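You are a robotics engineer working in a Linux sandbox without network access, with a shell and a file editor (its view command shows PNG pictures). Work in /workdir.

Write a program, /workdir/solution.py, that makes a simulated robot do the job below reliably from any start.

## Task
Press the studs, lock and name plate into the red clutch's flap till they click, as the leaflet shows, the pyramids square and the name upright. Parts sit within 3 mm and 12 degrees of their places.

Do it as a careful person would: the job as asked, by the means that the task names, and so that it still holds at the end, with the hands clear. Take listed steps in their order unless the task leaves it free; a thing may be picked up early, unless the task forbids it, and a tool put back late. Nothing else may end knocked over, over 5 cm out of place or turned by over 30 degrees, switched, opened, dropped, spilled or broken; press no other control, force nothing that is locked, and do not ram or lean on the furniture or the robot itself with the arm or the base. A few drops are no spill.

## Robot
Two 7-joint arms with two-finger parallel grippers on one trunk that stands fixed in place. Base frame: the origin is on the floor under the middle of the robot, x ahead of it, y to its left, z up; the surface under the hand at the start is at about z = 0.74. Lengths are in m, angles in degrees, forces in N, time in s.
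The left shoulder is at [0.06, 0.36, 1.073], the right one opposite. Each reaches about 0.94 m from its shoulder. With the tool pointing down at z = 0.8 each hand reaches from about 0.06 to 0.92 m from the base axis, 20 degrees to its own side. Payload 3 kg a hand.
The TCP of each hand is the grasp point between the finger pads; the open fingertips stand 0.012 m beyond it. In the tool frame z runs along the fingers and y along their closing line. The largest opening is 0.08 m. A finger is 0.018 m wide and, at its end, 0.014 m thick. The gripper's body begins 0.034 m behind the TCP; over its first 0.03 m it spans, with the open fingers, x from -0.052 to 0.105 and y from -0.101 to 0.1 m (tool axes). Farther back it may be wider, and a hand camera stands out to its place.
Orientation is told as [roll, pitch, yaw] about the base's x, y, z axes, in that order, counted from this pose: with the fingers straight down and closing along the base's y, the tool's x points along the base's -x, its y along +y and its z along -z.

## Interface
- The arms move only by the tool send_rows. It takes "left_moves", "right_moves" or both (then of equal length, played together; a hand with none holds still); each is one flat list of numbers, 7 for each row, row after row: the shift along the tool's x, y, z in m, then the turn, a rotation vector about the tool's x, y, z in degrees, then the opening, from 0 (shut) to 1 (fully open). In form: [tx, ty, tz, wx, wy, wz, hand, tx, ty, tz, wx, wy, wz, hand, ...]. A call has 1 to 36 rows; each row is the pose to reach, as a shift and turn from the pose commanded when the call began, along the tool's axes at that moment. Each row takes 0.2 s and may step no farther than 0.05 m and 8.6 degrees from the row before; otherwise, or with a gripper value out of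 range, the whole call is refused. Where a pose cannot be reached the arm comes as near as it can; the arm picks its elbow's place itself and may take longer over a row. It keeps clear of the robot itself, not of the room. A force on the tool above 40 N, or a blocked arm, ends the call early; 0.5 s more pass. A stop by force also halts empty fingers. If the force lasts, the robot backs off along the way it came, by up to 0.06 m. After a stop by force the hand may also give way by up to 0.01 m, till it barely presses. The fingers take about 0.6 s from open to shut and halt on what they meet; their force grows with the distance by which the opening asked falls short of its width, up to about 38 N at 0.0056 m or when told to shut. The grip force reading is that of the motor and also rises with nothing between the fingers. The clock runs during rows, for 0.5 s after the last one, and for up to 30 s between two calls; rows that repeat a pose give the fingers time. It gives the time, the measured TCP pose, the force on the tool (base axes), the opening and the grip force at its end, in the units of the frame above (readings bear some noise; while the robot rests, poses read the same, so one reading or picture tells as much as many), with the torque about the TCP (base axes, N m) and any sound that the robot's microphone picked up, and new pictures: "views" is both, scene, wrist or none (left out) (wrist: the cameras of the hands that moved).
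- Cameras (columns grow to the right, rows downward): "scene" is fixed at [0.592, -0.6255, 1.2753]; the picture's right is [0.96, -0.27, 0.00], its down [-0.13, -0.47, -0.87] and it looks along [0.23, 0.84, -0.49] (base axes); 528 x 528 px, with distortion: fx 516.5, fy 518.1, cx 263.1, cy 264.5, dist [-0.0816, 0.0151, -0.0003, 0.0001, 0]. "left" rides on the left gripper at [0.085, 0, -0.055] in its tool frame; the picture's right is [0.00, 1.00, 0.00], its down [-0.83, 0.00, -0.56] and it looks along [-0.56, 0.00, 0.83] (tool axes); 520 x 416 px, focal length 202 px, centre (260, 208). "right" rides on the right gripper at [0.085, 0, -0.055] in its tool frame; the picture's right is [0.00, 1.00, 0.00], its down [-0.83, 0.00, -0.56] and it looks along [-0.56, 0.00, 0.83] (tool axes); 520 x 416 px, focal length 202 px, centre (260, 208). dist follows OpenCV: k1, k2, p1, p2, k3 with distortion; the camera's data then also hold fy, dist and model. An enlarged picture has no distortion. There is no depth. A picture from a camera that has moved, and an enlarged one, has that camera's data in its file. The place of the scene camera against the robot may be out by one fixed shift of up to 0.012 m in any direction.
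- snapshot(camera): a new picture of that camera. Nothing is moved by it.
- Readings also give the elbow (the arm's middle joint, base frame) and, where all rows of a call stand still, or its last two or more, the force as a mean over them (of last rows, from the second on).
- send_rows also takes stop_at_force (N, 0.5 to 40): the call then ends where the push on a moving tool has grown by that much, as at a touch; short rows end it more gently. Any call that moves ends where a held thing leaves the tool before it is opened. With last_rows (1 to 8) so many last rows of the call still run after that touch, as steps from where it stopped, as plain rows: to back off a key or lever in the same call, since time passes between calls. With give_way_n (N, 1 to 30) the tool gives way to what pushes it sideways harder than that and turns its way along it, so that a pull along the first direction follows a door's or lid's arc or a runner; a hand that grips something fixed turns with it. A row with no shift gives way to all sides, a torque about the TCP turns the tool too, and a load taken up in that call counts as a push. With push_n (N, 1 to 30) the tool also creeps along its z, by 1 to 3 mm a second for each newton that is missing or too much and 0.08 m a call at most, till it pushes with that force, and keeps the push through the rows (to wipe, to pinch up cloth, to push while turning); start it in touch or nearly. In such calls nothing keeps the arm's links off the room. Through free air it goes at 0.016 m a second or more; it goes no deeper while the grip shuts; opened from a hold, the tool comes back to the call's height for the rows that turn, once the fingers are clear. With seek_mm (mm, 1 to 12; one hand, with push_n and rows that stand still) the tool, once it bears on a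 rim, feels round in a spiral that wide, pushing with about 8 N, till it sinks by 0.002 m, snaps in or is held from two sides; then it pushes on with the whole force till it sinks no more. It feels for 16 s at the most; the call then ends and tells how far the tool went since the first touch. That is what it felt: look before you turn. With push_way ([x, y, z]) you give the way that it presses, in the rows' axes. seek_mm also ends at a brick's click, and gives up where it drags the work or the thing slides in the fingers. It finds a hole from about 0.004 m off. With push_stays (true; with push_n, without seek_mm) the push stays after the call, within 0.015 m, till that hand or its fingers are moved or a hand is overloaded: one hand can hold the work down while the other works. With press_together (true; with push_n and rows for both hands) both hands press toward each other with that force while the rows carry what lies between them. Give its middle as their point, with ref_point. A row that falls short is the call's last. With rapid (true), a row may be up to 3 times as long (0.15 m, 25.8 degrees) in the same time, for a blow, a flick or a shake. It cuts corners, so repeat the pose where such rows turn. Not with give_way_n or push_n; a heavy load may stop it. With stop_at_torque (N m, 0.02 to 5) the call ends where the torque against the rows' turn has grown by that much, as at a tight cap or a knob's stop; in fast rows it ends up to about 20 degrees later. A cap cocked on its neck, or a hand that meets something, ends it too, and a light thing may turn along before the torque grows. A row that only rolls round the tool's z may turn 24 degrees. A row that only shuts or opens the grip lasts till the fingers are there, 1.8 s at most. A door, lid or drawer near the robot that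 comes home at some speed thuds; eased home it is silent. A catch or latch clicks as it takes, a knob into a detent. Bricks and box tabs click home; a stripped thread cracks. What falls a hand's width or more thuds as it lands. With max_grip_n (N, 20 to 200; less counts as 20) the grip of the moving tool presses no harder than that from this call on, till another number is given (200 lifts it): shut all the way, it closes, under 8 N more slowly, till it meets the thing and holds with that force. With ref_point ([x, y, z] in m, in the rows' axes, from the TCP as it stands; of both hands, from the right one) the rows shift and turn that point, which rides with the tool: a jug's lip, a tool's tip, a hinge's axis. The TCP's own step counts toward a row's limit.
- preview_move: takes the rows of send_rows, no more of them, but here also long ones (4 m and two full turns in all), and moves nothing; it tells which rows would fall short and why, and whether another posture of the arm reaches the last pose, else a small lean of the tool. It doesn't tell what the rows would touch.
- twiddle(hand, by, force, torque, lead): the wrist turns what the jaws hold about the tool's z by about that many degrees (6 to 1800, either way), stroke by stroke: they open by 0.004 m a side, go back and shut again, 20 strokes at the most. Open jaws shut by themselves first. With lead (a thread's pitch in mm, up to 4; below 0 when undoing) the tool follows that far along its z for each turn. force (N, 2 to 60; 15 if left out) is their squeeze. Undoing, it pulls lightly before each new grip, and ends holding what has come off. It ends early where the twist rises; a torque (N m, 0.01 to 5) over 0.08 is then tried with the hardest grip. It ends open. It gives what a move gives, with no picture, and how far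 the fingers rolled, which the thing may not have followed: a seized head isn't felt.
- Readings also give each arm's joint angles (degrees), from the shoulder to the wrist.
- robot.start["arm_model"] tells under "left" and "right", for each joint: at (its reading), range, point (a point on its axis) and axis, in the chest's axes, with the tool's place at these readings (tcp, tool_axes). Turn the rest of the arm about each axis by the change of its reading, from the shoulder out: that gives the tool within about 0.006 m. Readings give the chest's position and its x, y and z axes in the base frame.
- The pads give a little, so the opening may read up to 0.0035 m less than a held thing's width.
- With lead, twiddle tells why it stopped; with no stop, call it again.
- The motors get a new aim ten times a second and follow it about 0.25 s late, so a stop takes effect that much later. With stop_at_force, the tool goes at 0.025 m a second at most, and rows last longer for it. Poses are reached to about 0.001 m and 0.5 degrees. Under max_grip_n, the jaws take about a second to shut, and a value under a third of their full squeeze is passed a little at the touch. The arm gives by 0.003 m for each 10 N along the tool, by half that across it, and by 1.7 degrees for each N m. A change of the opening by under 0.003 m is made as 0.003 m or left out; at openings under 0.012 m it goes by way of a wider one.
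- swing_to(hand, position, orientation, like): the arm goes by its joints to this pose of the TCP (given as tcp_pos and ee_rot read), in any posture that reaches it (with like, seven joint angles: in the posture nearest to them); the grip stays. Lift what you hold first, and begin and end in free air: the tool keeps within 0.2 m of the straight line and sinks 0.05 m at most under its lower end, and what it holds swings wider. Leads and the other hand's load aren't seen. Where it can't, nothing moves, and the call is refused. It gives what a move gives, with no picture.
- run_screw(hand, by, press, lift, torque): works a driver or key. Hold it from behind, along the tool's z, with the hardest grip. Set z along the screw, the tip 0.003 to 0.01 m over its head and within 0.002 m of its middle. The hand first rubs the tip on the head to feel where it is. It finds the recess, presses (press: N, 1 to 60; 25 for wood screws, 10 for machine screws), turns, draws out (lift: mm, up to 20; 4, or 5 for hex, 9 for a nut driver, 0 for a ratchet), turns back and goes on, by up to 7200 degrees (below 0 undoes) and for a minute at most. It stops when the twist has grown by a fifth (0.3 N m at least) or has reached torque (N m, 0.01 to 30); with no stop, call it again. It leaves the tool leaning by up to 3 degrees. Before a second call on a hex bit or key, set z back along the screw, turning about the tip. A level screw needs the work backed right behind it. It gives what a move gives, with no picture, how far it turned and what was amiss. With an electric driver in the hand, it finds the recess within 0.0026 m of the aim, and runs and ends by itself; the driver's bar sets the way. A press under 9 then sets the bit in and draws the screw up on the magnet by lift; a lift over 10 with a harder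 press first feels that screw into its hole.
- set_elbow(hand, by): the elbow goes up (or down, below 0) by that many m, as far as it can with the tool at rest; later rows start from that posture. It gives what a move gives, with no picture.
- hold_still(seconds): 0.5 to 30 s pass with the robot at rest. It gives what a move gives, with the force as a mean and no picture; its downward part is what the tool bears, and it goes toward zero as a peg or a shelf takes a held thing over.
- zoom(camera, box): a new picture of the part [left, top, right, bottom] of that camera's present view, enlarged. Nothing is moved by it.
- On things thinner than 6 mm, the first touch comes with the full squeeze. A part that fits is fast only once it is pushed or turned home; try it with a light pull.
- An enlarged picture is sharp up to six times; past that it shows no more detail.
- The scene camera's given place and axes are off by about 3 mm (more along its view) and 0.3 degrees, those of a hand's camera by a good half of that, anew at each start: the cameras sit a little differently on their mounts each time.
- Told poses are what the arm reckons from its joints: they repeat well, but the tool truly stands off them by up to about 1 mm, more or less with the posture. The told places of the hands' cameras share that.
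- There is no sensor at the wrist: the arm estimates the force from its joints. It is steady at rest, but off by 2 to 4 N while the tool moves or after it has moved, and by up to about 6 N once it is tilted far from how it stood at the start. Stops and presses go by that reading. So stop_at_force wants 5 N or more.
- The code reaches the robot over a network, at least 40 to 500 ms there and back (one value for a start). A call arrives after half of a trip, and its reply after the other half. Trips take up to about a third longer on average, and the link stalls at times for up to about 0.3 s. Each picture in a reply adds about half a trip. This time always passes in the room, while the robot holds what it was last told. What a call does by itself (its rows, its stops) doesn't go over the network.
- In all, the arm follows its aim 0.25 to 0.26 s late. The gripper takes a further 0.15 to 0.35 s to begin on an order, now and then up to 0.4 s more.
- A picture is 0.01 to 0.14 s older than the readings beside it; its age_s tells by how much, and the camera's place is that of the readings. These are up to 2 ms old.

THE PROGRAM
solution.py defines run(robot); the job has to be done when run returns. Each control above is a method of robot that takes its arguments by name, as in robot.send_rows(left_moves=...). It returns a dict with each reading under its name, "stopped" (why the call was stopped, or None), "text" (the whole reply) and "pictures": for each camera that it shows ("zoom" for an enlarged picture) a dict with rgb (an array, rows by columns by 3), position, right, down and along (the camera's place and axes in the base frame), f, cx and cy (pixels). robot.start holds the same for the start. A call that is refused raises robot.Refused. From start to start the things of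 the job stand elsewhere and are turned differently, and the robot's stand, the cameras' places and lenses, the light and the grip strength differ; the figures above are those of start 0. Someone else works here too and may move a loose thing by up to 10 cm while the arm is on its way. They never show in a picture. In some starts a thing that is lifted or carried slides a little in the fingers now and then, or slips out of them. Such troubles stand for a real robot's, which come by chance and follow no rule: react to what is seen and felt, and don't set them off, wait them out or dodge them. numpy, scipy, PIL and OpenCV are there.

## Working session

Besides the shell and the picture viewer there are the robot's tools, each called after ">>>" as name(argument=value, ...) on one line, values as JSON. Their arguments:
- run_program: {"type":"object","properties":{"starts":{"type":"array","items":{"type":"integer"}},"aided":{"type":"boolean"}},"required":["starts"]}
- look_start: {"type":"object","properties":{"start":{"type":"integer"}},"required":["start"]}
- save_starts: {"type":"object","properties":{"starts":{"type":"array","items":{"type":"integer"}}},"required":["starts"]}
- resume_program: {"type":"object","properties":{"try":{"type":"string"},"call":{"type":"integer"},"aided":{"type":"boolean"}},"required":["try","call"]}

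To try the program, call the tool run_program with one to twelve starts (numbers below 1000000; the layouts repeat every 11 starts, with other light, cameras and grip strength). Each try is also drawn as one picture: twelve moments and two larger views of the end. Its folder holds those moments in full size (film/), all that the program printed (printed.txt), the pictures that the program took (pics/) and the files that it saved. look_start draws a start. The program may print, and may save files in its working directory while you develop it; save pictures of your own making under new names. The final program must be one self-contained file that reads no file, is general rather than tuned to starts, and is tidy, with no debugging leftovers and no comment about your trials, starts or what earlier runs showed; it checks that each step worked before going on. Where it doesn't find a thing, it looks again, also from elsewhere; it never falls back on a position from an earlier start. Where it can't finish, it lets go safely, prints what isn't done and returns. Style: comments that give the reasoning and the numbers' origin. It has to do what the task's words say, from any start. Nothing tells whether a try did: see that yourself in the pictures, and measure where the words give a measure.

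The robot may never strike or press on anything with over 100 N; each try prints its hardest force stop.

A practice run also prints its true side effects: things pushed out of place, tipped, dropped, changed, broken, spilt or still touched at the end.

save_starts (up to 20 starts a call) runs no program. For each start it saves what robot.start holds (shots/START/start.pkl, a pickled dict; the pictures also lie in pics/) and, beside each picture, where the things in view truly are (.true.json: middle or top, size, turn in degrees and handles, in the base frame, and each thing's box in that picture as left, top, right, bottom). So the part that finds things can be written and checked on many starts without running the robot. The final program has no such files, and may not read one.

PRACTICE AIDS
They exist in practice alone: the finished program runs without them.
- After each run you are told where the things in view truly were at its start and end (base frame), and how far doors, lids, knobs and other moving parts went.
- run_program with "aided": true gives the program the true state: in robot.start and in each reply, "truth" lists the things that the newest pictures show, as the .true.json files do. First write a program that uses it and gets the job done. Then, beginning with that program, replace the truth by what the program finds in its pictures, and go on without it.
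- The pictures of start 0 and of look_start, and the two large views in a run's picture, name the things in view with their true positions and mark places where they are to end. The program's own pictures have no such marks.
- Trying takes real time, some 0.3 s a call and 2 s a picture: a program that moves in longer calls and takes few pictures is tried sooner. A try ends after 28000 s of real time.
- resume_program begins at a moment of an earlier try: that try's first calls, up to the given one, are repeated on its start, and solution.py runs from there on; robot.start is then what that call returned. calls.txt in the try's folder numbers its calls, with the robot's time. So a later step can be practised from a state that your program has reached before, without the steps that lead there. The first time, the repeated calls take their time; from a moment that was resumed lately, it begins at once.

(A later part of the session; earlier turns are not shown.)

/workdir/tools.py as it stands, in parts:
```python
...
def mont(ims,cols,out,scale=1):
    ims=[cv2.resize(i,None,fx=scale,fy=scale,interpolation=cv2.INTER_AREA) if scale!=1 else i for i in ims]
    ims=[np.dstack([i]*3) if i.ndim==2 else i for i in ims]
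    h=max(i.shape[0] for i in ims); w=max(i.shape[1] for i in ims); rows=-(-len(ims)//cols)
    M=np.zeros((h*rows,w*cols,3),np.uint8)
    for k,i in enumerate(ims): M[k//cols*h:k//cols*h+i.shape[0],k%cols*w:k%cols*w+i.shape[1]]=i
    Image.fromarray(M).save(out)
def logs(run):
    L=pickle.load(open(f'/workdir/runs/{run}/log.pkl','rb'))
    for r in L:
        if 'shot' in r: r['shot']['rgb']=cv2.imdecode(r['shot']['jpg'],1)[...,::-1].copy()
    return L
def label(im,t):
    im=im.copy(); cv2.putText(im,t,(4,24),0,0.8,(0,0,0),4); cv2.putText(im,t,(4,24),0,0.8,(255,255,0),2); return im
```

>>> run_program(starts=[101,102,103,104,105,106,107,108,109,110,111,112])

```text
start 101: the program ran to its end; ended at 462 s after 213 calls; force stops 0; side effects: none; picture: runs/021_start101/film.png
truly, at the start (base frame, m): pyramid stud middle [0.771, 0.326, 0.767], turned -90.0 degrees; pyramid stud middle [0.771, 0.28, 0.767], turned -90.0 degrees; pyramid stud middle [0.771, 0.234, 0.767], turned -90.0 degrees; pyramid stud middle [0.771, 0.188, 0.767], turned -90.0 degrees; dome stud middle [0.771, -0.144, 0.767], turned -90.0 degrees; dome stud middle [0.771, -0.19, 0.767], turned -90.0 degrees; dome stud middle [0.771, -0.236, 0.767], turned -90.0 degrees; dome stud middle [0.771, -0.282, 0.767], turned -90.0 degrees; cone stud middle [0.851, 0.293, 0.768], turned -90.0 degrees; cone stud middle [0.851, 0.247, 0.768], turned -90.0 degrees; cone stud middle [0.851, 0.201, 0.768], turned -90.0 degrees; turn lock middle [0.851, -0.167, 0.77], turned -90.0 degrees; name plate middle [0.851, -0.253, 0.764], turned -90.0 degrees; box clutch middle [0.786, 0.022, 0.771], turned -90.0 degrees
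truly, at the end (base frame, m): pyramid stud middle [0.825, -0.058, 0.793], turned -90.0 degrees; pyramid stud middle [0.763, -0.058, 0.793], turned -90.0 degrees; pyramid stud middle [0.762, 0.102, 0.793], turned -89.0 degrees; pyramid stud middle [0.824, 0.102, 0.793], turned -90.0 degrees; dome stud middle [0.762, 0.069, 0.793], turned -65.0 degrees; dome stud middle [0.763, -0.025, 0.793], turned -45.0 degrees; dome stud middle [0.824, 0.069, 0.793], turned 40.0 degrees; dome stud middle [0.825, -0.025, 0.793], turned -40.0 degrees; cone stud middle [0.794, -0.042, 0.794], turned -115.0 degrees; cone stud middle [0.794, 0.022, 0.794], turned -103.0 degrees; cone stud middle [0.793, 0.085, 0.794], turned -99.0 degrees; turn lock middle [0.763, 0.022, 0.796], turned -90.0 degrees; name plate middle [0.825, 0.022, 0.79], turned -90.0 degrees; parcel scale switch middle [0.75, -0.704, 0.945], turned to -7.0 degrees (shut -7.0, open 7.0)
truly, parts that move: parcel scale switch turns from -7 (shut) to 7 (open) degrees: -7 at the start, -7 to -7 on the way, -7 at the end

start 102: the program ran to its end; ended at 217 s after 128 calls; force stops 0; side effects: none; picture: runs/021_start102/film.png
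truly, at the start (base frame, m): pyramid stud middle [0.771, 0.276, 0.767], turned -90.0 degrees; pyramid stud middle [0.771, 0.23, 0.767], turned -90.0 degrees; pyramid stud middle [0.771, 0.184, 0.767], turned -90.0 degrees; pyramid stud middle [0.771, 0.138, 0.767], turned -90.0 degrees; dome stud middle [0.771, -0.194, 0.767], turned -90.0 degrees; dome stud middle [0.771, -0.24, 0.767], turned -90.0 degrees; dome stud middle [0.771, -0.286, 0.767], turned -90.0 degrees; dome stud middle [0.771, -0.332, 0.767], turned -90.0 degrees; cone stud middle [0.851, 0.243, 0.768], turned -90.0 degrees; cone stud middle [0.851, 0.197, 0.768], turned -90.0 degrees; cone stud middle [0.851, 0.151, 0.768], turned -90.0 degrees; turn lock middle [0.851, -0.217, 0.77], turned -90.0 degrees; name plate middle [0.851, -0.303, 0.764], turned -90.0 degrees; box clutch middle [0.786, -0.028, 0.771], turned -90.0 degrees; clutch board middle [0.826, -0.028, 0.752], turned -90.0 degrees
truly, at the end (base frame, m): pyramid stud middle [0.771, 0.276, 0.767], turned -90.0 degrees; pyramid stud middle [0.771, 0.23, 0.767], turned -90.0 degrees; pyramid stud middle [0.771, 0.184, 0.767], turned -90.0 degrees; pyramid stud middle [0.771, 0.138, 0.767], turned -90.0 degrees; dome stud middle [0.824, 0.019, 0.793], turned -72.0 degrees; dome stud middle [0.762, -0.075, 0.793], turned -100.0 degrees; dome stud middle [0.824, -0.075, 0.793], turned -136.0 degrees; dome stud middle [0.766, -0.141, 0.76], turned -1.0 degrees; cone stud middle [0.793, -0.028, 0.794], turned -108.0 degrees; cone stud middle [0.793, 0.036, 0.794], turned -105.0 degrees; cone stud middle [0.793, -0.091, 0.794], turned -105.0 degrees; turn lock middle [0.762, -0.028, 0.796], turned -90.0 degrees; name plate middle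 [0.824, -0.028, 0.79], turned -91.0 degrees; box clutch middle [0.785, -0.028, 0.771], turned -90.0 degrees; clutch board middle [0.826, -0.028, 0.752], turned -90.0 degrees; studded clutch leaflet middle [1.094, 0.03, 0.873], turned -85.0 degrees
Not finished: the right hand was stopped: stopped in row 10 (right hand): the held thing left the tool; the commanded pose is now the measured one

start 103: the program ran to its end; ended at 59 s after 30 calls; force stops 0; side effects: none; picture: runs/021_start103/film.png
truly, at the start (base frame, m): pyramid stud middle [0.771, 0.276, 0.767], turned -90.0 degrees; pyramid stud middle [0.771, 0.23, 0.767], turned -90.0 degrees; pyramid stud middle [0.771, 0.184, 0.767], turned -90.0 degrees; pyramid stud middle [0.771, 0.138, 0.767], turned -90.0 degrees; dome stud middle [0.771, -0.194, 0.767], turned -90.0 degrees; dome stud middle [0.771, -0.24, 0.767], turned -90.0 degrees; dome stud middle [0.771, -0.286, 0.767], turned -90.0 degrees; dome stud middle [0.771, -0.332, 0.767], turned -90.0 degrees; cone stud middle [0.851, 0.243, 0.768], turned -90.0 degrees; cone stud middle [0.851, 0.197, 0.768], turned -90.0 degrees; cone stud middle [0.851, 0.151, 0.768], turned -90.0 degrees; turn lock middle [0.851, -0.217, 0.77], turned -90.0 degrees; name plate middle [0.851, -0.303, 0.764], turned -90.0 degrees; box clutch middle [0.786, -0.028, 0.771], turned -90.0 degrees
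truly, at the end (base frame, m): pyramid stud middle [0.771, 0.276, 0.767], turned -90.0 degrees; pyramid stud middle [0.771, 0.23, 0.767], turned -90.0 degrees; pyramid stud middle [0.771, 0.184, 0.767], turned -90.0 degrees; pyramid stud middle [0.771, 0.138, 0.767], turned -90.0 degrees; dome stud middle [0.771, -0.194, 0.767], turned -90.0 degrees; dome stud middle [0.771, -0.24, 0.767], turned -90.0 degrees; dome stud middle [0.771, -0.286, 0.767], turned -90.0 degrees; dome stud middle [0.771, -0.332, 0.767], turned -90.0 degrees; cone stud middle [0.851, 0.243, 0.768], turned -90.0 degrees; cone stud middle [0.851, 0.197, 0.768], turned -90.0 degrees; cone stud middle [0.831, 0.116, 0.759], turned 127.0 degrees; box clutch middle [0.786, -0.028, 0.771], turned -90.0 degrees; clutch board middle [0.826, -0.028, 0.752], turned -90.0 degrees; studded clutch leaflet middle [1.092, -0.027, 0.873], turned -87.0 degrees; parcel scale switch middle [0.75, -0.754, 0.945], turned to -7.0 degrees (shut -7.0, open 7.0)
truly, parts that move: parcel scale switch turns from -7 (shut) to 7 (open) degrees: -7 at the start, -7 to -7 on the way, -7 at the end
Not finished: the left hand was stopped: stopped in row 7 (left hand): the held thing left the tool; the commanded pose is now the measured one

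start 104: the program ran to its end; ended at 375 s after 215 calls; force stops 0; side effects: none; picture: runs/021_start104/film.png
truly, at the start (base frame, m): pyramid stud middle [0.771, 0.326, 0.767], turned -90.0 degrees; pyramid stud middle [0.771, 0.28, 0.767], turned -90.0 degrees; pyramid stud middle [0.771, 0.234, 0.767], turned -90.0 degrees; pyramid stud middle [0.771, 0.188, 0.767], turned -90.0 degrees; dome stud middle [0.771, -0.144, 0.767], turned -90.0 degrees; dome stud middle [0.771, -0.19, 0.767], turned -90.0 degrees; dome stud middle [0.771, -0.236, 0.767], turned -90.0 degrees; dome stud middle [0.771, -0.282, 0.767], turned -90.0 degrees; cone stud middle [0.851, 0.293, 0.768], turned -90.0 degrees; cone stud middle [0.851, 0.247, 0.768], turned -90.0 degrees; cone stud middle [0.851, 0.201, 0.768], turned -90.0 degrees; turn lock middle [0.851, -0.167, 0.77], turned -90.0 degrees; name plate middle [0.851, -0.253, 0.764], turned -90.0 degrees; box clutch middle [0.786, 0.022, 0.771], turned -90.0 degrees
truly, at the end (base frame, m): pyramid stud middle [0.824, -0.058, 0.793], turned -90.0 degrees; pyramid stud middle [0.762, -0.058, 0.793], turned -90.0 degrees; pyramid stud middle [0.762, 0.102, 0.793], turned -90.0 degrees; pyramid stud middle [0.824, 0.102, 0.793], turned -90.0 degrees; dome stud middle [0.762, 0.069, 0.793], turned -66.0 degrees; dome stud middle [0.762, -0.025, 0.793], turned -45.0 degrees; dome stud middle [0.824, 0.069, 0.793], turned 39.0 degrees; dome stud middle [0.824, -0.025, 0.793], turned -41.0 degrees; cone stud middle [0.793, -0.042, 0.794], turned -111.0 degrees; cone stud middle [0.793, 0.022, 0.794], turned -105.0 degrees; cone stud middle [0.793, 0.085, 0.794], turned -99.0 degrees; turn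 lock middle [0.762, 0.022, 0.796], turned -90.0 degrees; name plate middle [0.824, 0.022, 0.79], turned -90.0 degrees; parcel scale switch middle [0.75, -0.704, 0.945], turned to -7.0 degrees (shut -7.0, open 7.0)
truly, parts that move: parcel scale switch turns from -7 (shut) to 7 (open) degrees: -7 at the start, -7 to -7 on the way, -7 at the end

start 105: the program ran to its end; ended at 376 s after 215 calls; force stops 0; side effects: none; picture: runs/021_start105/film.png
truly, at the start (base frame, m): pyramid stud middle [0.771, 0.426, 0.767], turned -90.0 degrees; pyramid stud middle [0.771, 0.38, 0.767], turned -90.0 degrees; pyramid stud middle [0.771, 0.334, 0.767], turned -90.0 degrees; pyramid stud middle [0.771, 0.288, 0.767], turned -90.0 degrees; dome stud middle [0.771, -0.044, 0.767], turned -90.0 degrees; dome stud middle [0.771, -0.09, 0.767], turned -90.0 degrees; dome stud middle [0.771, -0.136, 0.767], turned -90.0 degrees; dome stud middle [0.771, -0.182, 0.767], turned -90.0 degrees; cone stud middle [0.851, 0.393, 0.768], turned -90.0 degrees; cone stud middle [0.851, 0.347, 0.768], turned -90.0 degrees; cone stud middle [0.851, 0.301, 0.768], turned -90.0 degrees; turn lock middle [0.851, -0.067, 0.77], turned -90.0 degrees; name plate middle [0.851, -0.153, 0.764], turned -90.0 degrees; box clutch middle [0.786, 0.122, 0.771], turned -90.0 degrees; parcel scale switch middle [0.75, -0.604, 0.945], turned to -7.0 degrees (shut -7.0, open 7.0)
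truly, at the end (base frame, m): pyramid stud middle [0.763, 0.202, 0.793], turned -89.0 degrees; pyramid stud middle [0.826, 0.042, 0.793], turned -90.0 degrees; pyramid stud middle [0.764, 0.042, 0.793], turned -89.0 degrees; pyramid stud middle [0.825, 0.202, 0.793], turned -89.0 degrees; dome stud middle [0.825, 0.169, 0.793], turned -30.0 degrees; dome stud middle [0.763, 0.169, 0.793], turned -20.0 degrees; dome stud middle [0.763, 0.075, 0.793], turned -40.0 degrees; dome stud middle [0.825, 0.075, 0.793], turned -41.0 degrees; cone stud middle [0.794, 0.186, 0.794], turned -104.0 degrees; cone stud middle [0.794, 0.122, 0.794], turned -109.0 degrees; cone stud middle [0.795, 0.059, 0.794], turned -100.0 degrees; turn lock middle [0.763, 0.122, 0.796], turned -90.0 degrees; name plate middle [0.825, 0.122, 0.79], turned -90.0 degrees; parcel scale switch middle [0.75, -0.604, 0.945], turned to -7.0 degrees (shut -7.0, open 7.0)
truly, parts that move: parcel scale switch turns from -7 (shut) to 7 (open) degrees: -7 at the start, -7 to -7 on the way, -7 at the end

start 106: the program ran to its end; ended at 360 s after 211 calls; force stops 0; side effects: none; picture: runs/021_start106/film.png
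truly, at the start (base frame, m): pyramid stud middle [0.771, 0.326, 0.767], turned -90.0 degrees; pyramid stud middle [0.771, 0.28, 0.767], turned -90.0 degrees; pyramid stud middle [0.771, 0.234, 0.767], turned -90.0 degrees; pyramid stud middle [0.771, 0.188, 0.767], turned -90.0 degrees; dome stud middle [0.771, -0.144, 0.767], turned -90.0 degrees; dome stud middle [0.771, -0.19, 0.767], turned -90.0 degrees; dome stud middle [0.771, -0.236, 0.767], turned -90.0 degrees; dome stud middle [0.771, -0.282, 0.767], turned -90.0 degrees; cone stud middle [0.851, 0.293, 0.768], turned -90.0 degrees; cone stud middle [0.851, 0.247, 0.768], turned -90.0 degrees; cone stud middle [0.851, 0.201, 0.768], turned -90.0 degrees; turn lock middle [0.851, -0.167, 0.77], turned -90.0 degrees; name plate middle [0.851, -0.253, 0.764], turned -90.0 degrees; box clutch middle [0.786, 0.022, 0.771], turned -90.0 degrees; clutch board middle [0.826, 0.022, 0.752], turned -90.0 degrees
truly, at the end (base frame, m): pyramid stud middle [0.824, -0.058, 0.793], turned -90.0 degrees; pyramid stud middle [0.762, -0.058, 0.793], turned -90.0 degrees; pyramid stud middle [0.763, 0.102, 0.793], turned -90.0 degrees; pyramid stud middle [0.825, 0.102, 0.793], turned -90.0 degrees; dome stud middle [0.763, 0.069, 0.793], turned -65.0 degrees; dome stud middle [0.762, -0.025, 0.793], turned -45.0 degrees; dome stud middle [0.825, 0.069, 0.793], turned 38.0 degrees; dome stud middle [0.824, -0.025, 0.793], turned -41.0 degrees; cone stud middle [0.793, -0.041, 0.794], turned -110.0 degrees; cone stud middle [0.794, 0.022, 0.794], turned -106.0 degrees; cone stud middle [0.794, 0.086, 0.794], turned -98.0 degrees; turn lock middle [0.763, 0.022, 0.796], turned -90.0 degrees; name plate middle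 [0.825, 0.022, 0.79], turned -90.0 degrees; parcel scale switch middle [0.75, -0.704, 0.945], turned to -7.0 degrees (shut -7.0, open 7.0)
truly, parts that move: parcel scale switch turns from -7 (shut) to 7 (open) degrees: -7 at the start, -7 to -7 on the way, -7 at the end

start 107: the program ran to its end; ended at 373 s after 210 calls; force stops 0; side effects: none; picture: runs/021_start107/film.png
truly, at the start (base frame, m): pyramid stud middle [0.771, 0.326, 0.767], turned -90.0 degrees; pyramid stud middle [0.771, 0.28, 0.767], turned -90.0 degrees; pyramid stud middle [0.771, 0.234, 0.767], turned -90.0 degrees; pyramid stud middle [0.771, 0.188, 0.767], turned -90.0 degrees; dome stud middle [0.771, -0.144, 0.767], turned -90.0 degrees; dome stud middle [0.771, -0.19, 0.767], turned -90.0 degrees; dome stud middle [0.771, -0.236, 0.767], turned -90.0 degrees; dome stud middle [0.771, -0.282, 0.767], turned -90.0 degrees; cone stud middle [0.851, 0.293, 0.768], turned -90.0 degrees; cone stud middle [0.851, 0.247, 0.768], turned -90.0 degrees; cone stud middle [0.851, 0.201, 0.768], turned -90.0 degrees; turn lock middle [0.851, -0.167, 0.77], turned -90.0 degrees; name plate middle [0.851, -0.253, 0.764], turned -90.0 degrees
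truly, at the end (base frame, m): pyramid stud middle [0.824, -0.058, 0.793], turned -90.0 degrees; pyramid stud middle [0.762, -0.058, 0.793], turned -90.0 degrees; pyramid stud middle [0.763, 0.102, 0.793], turned -90.0 degrees; pyramid stud middle [0.825, 0.102, 0.793], turned -90.0 degrees; dome stud middle [0.763, 0.069, 0.793], turned -66.0 degrees; dome stud middle [0.762, -0.025, 0.793], turned -45.0 degrees; dome stud middle [0.825, 0.069, 0.793], turned 39.0 degrees; cone stud middle [0.793, -0.042, 0.794], turned -112.0 degrees; cone stud middle [0.793, 0.022, 0.794], turned -104.0 degrees; cone stud middle [0.794, 0.085, 0.794], turned -100.0 degrees; turn lock middle [0.762, 0.022, 0.796], turned -91.0 degrees; name plate middle [0.824, 0.022, 0.79], turned -90.0 degrees; parcel scale switch middle [0.75, -0.704, 0.945], turned to -7.0 degrees (shut -7.0, open 7.0)
truly, parts that move: parcel scale switch turns from -7 (shut) to 7 (open) degrees: -7 at the start, -7 to -7 on the way, -7 at the end

start 108: the program ran to its end; ended at 373 s after 213 calls; force stops 0; side effects: none; picture: runs/021_start108/film.png
truly, at the start (base frame, m): pyramid stud middle [0.771, 0.326, 0.767], turned -90.0 degrees; pyramid stud middle [0.771, 0.28, 0.767], turned -90.0 degrees; pyramid stud middle [0.771, 0.234, 0.767], turned -90.0 degrees; pyramid stud middle [0.771, 0.188, 0.767], turned -90.0 degrees; dome stud middle [0.771, -0.144, 0.767], turned -90.0 degrees; dome stud middle [0.771, -0.19, 0.767], turned -90.0 degrees; dome stud middle [0.771, -0.236, 0.767], turned -90.0 degrees; dome stud middle [0.771, -0.282, 0.767], turned -90.0 degrees; cone stud middle [0.851, 0.293, 0.768], turned -90.0 degrees; cone stud middle [0.851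, 0.247, 0.768], turned -90.0 degrees; cone stud middle [0.851, 0.201, 0.768], turned -90.0 degrees; turn lock middle [0.851, -0.167, 0.77], turned -90.0 degrees; name plate middle [0.851, -0.253, 0.764], turned -90.0 degrees; box clutch middle [0.786, 0.022, 0.771], turned -90.0 degrees
truly, at the end (base frame, m): pyramid stud middle [0.825, -0.058, 0.793], turned -90.0 degrees; pyramid stud middle [0.763, -0.058, 0.793], turned -90.0 degrees; pyramid stud middle [0.763, 0.102, 0.793], turned -90.0 degrees; pyramid stud middle [0.825, 0.102, 0.793], turned -90.0 degrees; dome stud middle [0.763, 0.069, 0.793], turned -64.0 degrees; dome stud middle [0.763, -0.025, 0.793], turned -45.0 degrees; dome stud middle [0.825, 0.069, 0.793], turned 38.0 degrees; dome stud middle [0.825, -0.025, 0.793], turned -45.0 degrees; cone stud middle [0.794, -0.041, 0.794], turned -109.0 degrees; cone stud middle [0.794, 0.022, 0.794], turned -104.0 degrees; cone stud middle [0.794, 0.086, 0.794], turned -99.0 degrees; turn lock middle [0.763, 0.022, 0.796], turned -90.0 degrees; name plate middle [0.825, 0.022, 0.79], turned -90.0 degrees; parcel scale switch middle [0.75, -0.704, 0.945], turned to -7.0 degrees (shut -7.0, open 7.0)
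truly, parts that move: parcel scale switch turns from -7 (shut) to 7 (open) degrees: -7 at the start, -7 to -7 on the way, -7 at the end

start 109: the program ran to its end; ended at 377 s after 213 calls; force stops 0; side effects: none; picture: runs/021_start109/film.png
truly, at the start (base frame, m): pyramid stud middle [0.771, 0.326, 0.767], turned -90.0 degrees; pyramid stud middle [0.771, 0.28, 0.767], turned -90.0 degrees; pyramid stud middle [0.771, 0.234, 0.767], turned -90.0 degrees; pyramid stud middle [0.771, 0.188, 0.767], turned -90.0 degrees; dome stud middle [0.771, -0.144, 0.767], turned -90.0 degrees; dome stud middle [0.771, -0.19, 0.767], turned -90.0 degrees; dome stud middle [0.771, -0.236, 0.767], turned -90.0 degrees; dome stud middle [0.771, -0.282, 0.767], turned -90.0 degrees; cone stud middle [0.851, 0.293, 0.768], turned -90.0 degrees; cone stud middle [0.851, 0.247, 0.768], turned -90.0 degrees; cone stud middle [0.851, 0.201, 0.768], turned -90.0 degrees; turn lock middle [0.851, -0.167, 0.77], turned -90.0 degrees; name plate middle [0.851, -0.253, 0.764], turned -90.0 degrees; box clutch middle [0.786, 0.022, 0.771], turned -90.0 degrees; clutch board middle [0.826, 0.022, 0.752], turned -90.0 degrees
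truly, at the end (base frame, m): pyramid stud middle [0.824, -0.058, 0.793], turned -90.0 degrees; pyramid stud middle [0.762, -0.058, 0.793], turned -90.0 degrees; pyramid stud middle [0.761, 0.102, 0.793], turned -90.0 degrees; pyramid stud middle [0.823, 0.102, 0.793], turned -90.0 degrees; dome stud middle [0.761, 0.069, 0.793], turned -65.0 degrees; dome stud middle [0.762, -0.025, 0.793], turned -45.0 degrees; dome stud middle [0.823, 0.069, 0.793], turned 39.0 degrees; dome stud middle [0.824, -0.025, 0.793], turned -42.0 degrees; cone stud middle [0.793, -0.042, 0.794], turned -113.0 degrees; cone stud middle [0.792, 0.085, 0.794], turned -99.0 degrees; cone stud middle [0.793, 0.022, 0.794], turned -102.0 degrees; turn lock middle [0.762, 0.022, 0.796], turned -90.0 degrees; name plate middle [0.824, 0.022, 0.79], turned -90.0 degrees

start 110: the program ran to its end; ended at 367 s after 213 calls; force stops 0; side effects: none; picture: runs/021_start110/film.png
truly, at the start (base frame, m): pyramid stud middle [0.771, 0.426, 0.767], turned -90.0 degrees; pyramid stud middle [0.771, 0.38, 0.767], turned -90.0 degrees; pyramid stud middle [0.771, 0.334, 0.767], turned -90.0 degrees; pyramid stud middle [0.771, 0.288, 0.767], turned -90.0 degrees; dome stud middle [0.771, -0.044, 0.767], turned -90.0 degrees; dome stud middle [0.771, -0.09, 0.767], turned -90.0 degrees; dome stud middle [0.771, -0.136, 0.767], turned -90.0 degrees; dome stud middle [0.771, -0.182, 0.767], turned -90.0 degrees; cone stud middle [0.851, 0.393, 0.768], turned -90.0 degrees; cone stud middle [0.851, 0.347, 0.768], turned -90.0 degrees; cone stud middle [0.851, 0.301, 0.768], turned -90.0 degrees; turn lock middle [0.851, -0.067, 0.77], turned -90.0 degrees; name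 plate middle [0.851, -0.153, 0.764], turned -90.0 degrees; box clutch middle [0.786, 0.122, 0.771], turned -90.0 degrees
truly, at the end (base frame, m): pyramid stud middle [0.824, 0.202, 0.793], turned -90.0 degrees; pyramid stud middle [0.763, 0.042, 0.793], turned -89.0 degrees; pyramid stud middle [0.825, 0.042, 0.793], turned -89.0 degrees; pyramid stud middle [0.762, 0.202, 0.793], turned -89.0 degrees; dome stud middle [0.824, 0.169, 0.793], turned -30.0 degrees; dome stud middle [0.762, 0.169, 0.793], turned -48.0 degrees; dome stud middle [0.762, 0.075, 0.793], turned -40.0 degrees; cone stud middle [0.793, 0.186, 0.794], turned -105.0 degrees; cone stud middle [0.793, 0.122, 0.794], turned -110.0 degrees; cone stud middle [0.794, 0.059, 0.794], turned -103.0 degrees; turn lock middle [0.762, 0.122, 0.796], turned -90.0 degrees; name plate middle [0.824, 0.122, 0.79], turned -90.0 degrees

start 111: the program ran to its end; ended at 388 s after 214 calls; force stops 0; side effects: none; picture: runs/021_start111/film.png
truly, at the start (base frame, m): pyramid stud middle [0.771, 0.426, 0.767], turned -90.0 degrees; pyramid stud middle [0.771, 0.38, 0.767], turned -90.0 degrees; pyramid stud middle [0.771, 0.334, 0.767], turned -90.0 degrees; pyramid stud middle [0.771, 0.288, 0.767], turned -90.0 degrees; dome stud middle [0.771, -0.044, 0.767], turned -90.0 degrees; dome stud middle [0.771, -0.09, 0.767], turned -90.0 degrees; dome stud middle [0.771, -0.136, 0.767], turned -90.0 degrees; dome stud middle [0.771, -0.182, 0.767], turned -90.0 degrees; cone stud middle [0.851, 0.393, 0.768], turned -90.0 degrees; cone stud middle [0.851, 0.347, 0.768], turned -90.0 degrees; cone stud middle [0.851, 0.301, 0.768], turned -90.0 degrees; turn lock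 middle [0.851, -0.067, 0.77], turned -90.0 degrees; name plate middle [0.851, -0.153, 0.764], turned -90.0 degrees; box clutch middle [0.786, 0.122, 0.771], turned -90.0 degrees; clutch board middle [0.826, 0.122, 0.752], turned -90.0 degrees
truly, at the end (base frame, m): pyramid stud middle [0.825, 0.201, 0.793], turned -90.0 degrees; pyramid stud middle [0.763, 0.042, 0.793], turned -90.0 degrees; pyramid stud middle [0.825, 0.041, 0.793], turned -91.0 degrees; pyramid stud middle [0.763, 0.202, 0.793], turned -90.0 degrees; dome stud middle [0.825, 0.168, 0.793], turned -31.0 degrees; dome stud middle [0.763, 0.169, 0.793], turned -19.0 degrees; dome stud middle [0.763, 0.075, 0.793], turned -45.0 degrees; dome stud middle [0.825, 0.074, 0.793], turned -43.0 degrees; cone stud middle [0.794, 0.185, 0.794], turned -105.0 degrees; cone stud middle [0.794, 0.122, 0.794], turned -110.0 degrees; cone stud middle [0.794, 0.058, 0.794], turned -104.0 degrees; turn lock middle [0.763, 0.122, 0.796], turned -90.0 degrees; name plate middle [0.825, 0.121, 0.79], turned -90.0 degrees
truly, parts that move: parcel scale switch turns from -7 (shut) to 7 (open) degrees: -7 at the start, -7 to -7 on the way, -7 at the end

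start 112: the program ran to its end; ended at 371 s after 212 calls; force stops 0; side effects: none; picture: runs/021_start112/film.png
truly, at the start (base frame, m): pyramid stud middle [0.771, 0.326, 0.767], turned -90.0 degrees; pyramid stud middle [0.771, 0.28, 0.767], turned -90.0 degrees; pyramid stud middle [0.771, 0.234, 0.767], turned -90.0 degrees; pyramid stud middle [0.771, 0.188, 0.767], turned -90.0 degrees; dome stud middle [0.771, -0.144, 0.767], turned -90.0 degrees; dome stud middle [0.771, -0.19, 0.767], turned -90.0 degrees; dome stud middle [0.771, -0.236, 0.767], turned -90.0 degrees; dome stud middle [0.771, -0.282, 0.767], turned -90.0 degrees; cone stud middle [0.851, 0.293, 0.768], turned -90.0 degrees; cone stud middle [0.851, 0.247, 0.768], turned -90.0 degrees; cone stud middle [0.851, 0.201, 0.768], turned -90.0 degrees; turn lock middle [0.851, -0.167, 0.77], turned -90.0 degrees; name plate middle [0.851, -0.253, 0.764], turned -90.0 degrees; box clutch middle [0.786, 0.022, 0.771], turned -90.0 degrees; clutch board middle [0.826, 0.022, 0.752], turned -90.0 degrees
truly, at the end (base frame, m): pyramid stud middle [0.825, -0.058, 0.793], turned -90.0 degrees; pyramid stud middle [0.763, -0.058, 0.793], turned -90.0 degrees; pyramid stud middle [0.763, 0.102, 0.793], turned -90.0 degrees; pyramid stud middle [0.825, 0.102, 0.793], turned -90.0 degrees; dome stud middle [0.763, 0.069, 0.793], turned -65.0 degrees; dome stud middle [0.763, -0.025, 0.793], turned -45.0 degrees; dome stud middle [0.825, 0.069, 0.793], turned 40.0 degrees; dome stud middle [0.825, -0.025, 0.793], turned -42.0 degrees; cone stud middle [0.794, -0.042, 0.794], turned -110.0 degrees; cone stud middle [0.794, 0.085, 0.794], turned -99.0 degrees; cone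 stud middle [0.794, 0.022, 0.794], turned -105.0 degrees; turn lock middle [0.763, 0.022, 0.796], turned -90.0 degrees; name plate middle [0.825, 0.022, 0.79], turned -90.0 degrees; parcel scale switch middle [0.75, -0.704, 0.945], turned to -7.0 degrees (shut -7.0, open 7.0)
truly, parts that move: parcel scale switch turns from -7 (shut) to 7 (open) degrees: -7 at the start, -7 to -7 on the way, -7 at the end
```

```bash
cd /workdir && python3 -c "
from tools import *
for run in ['017_start2','018_start6','019_start4','020_start9']:
    L=[r for r in logs(run) if r['tag']=='lying']
    ims=[label(r['shot']['rgb'],f\"{r['kind'][:4]} t{r['tilt']} k{r['k']}\") for r in L]
    mont(ims,8,f'v/ly_{run}.png',0.45)
"
```

```text
(no output)
```

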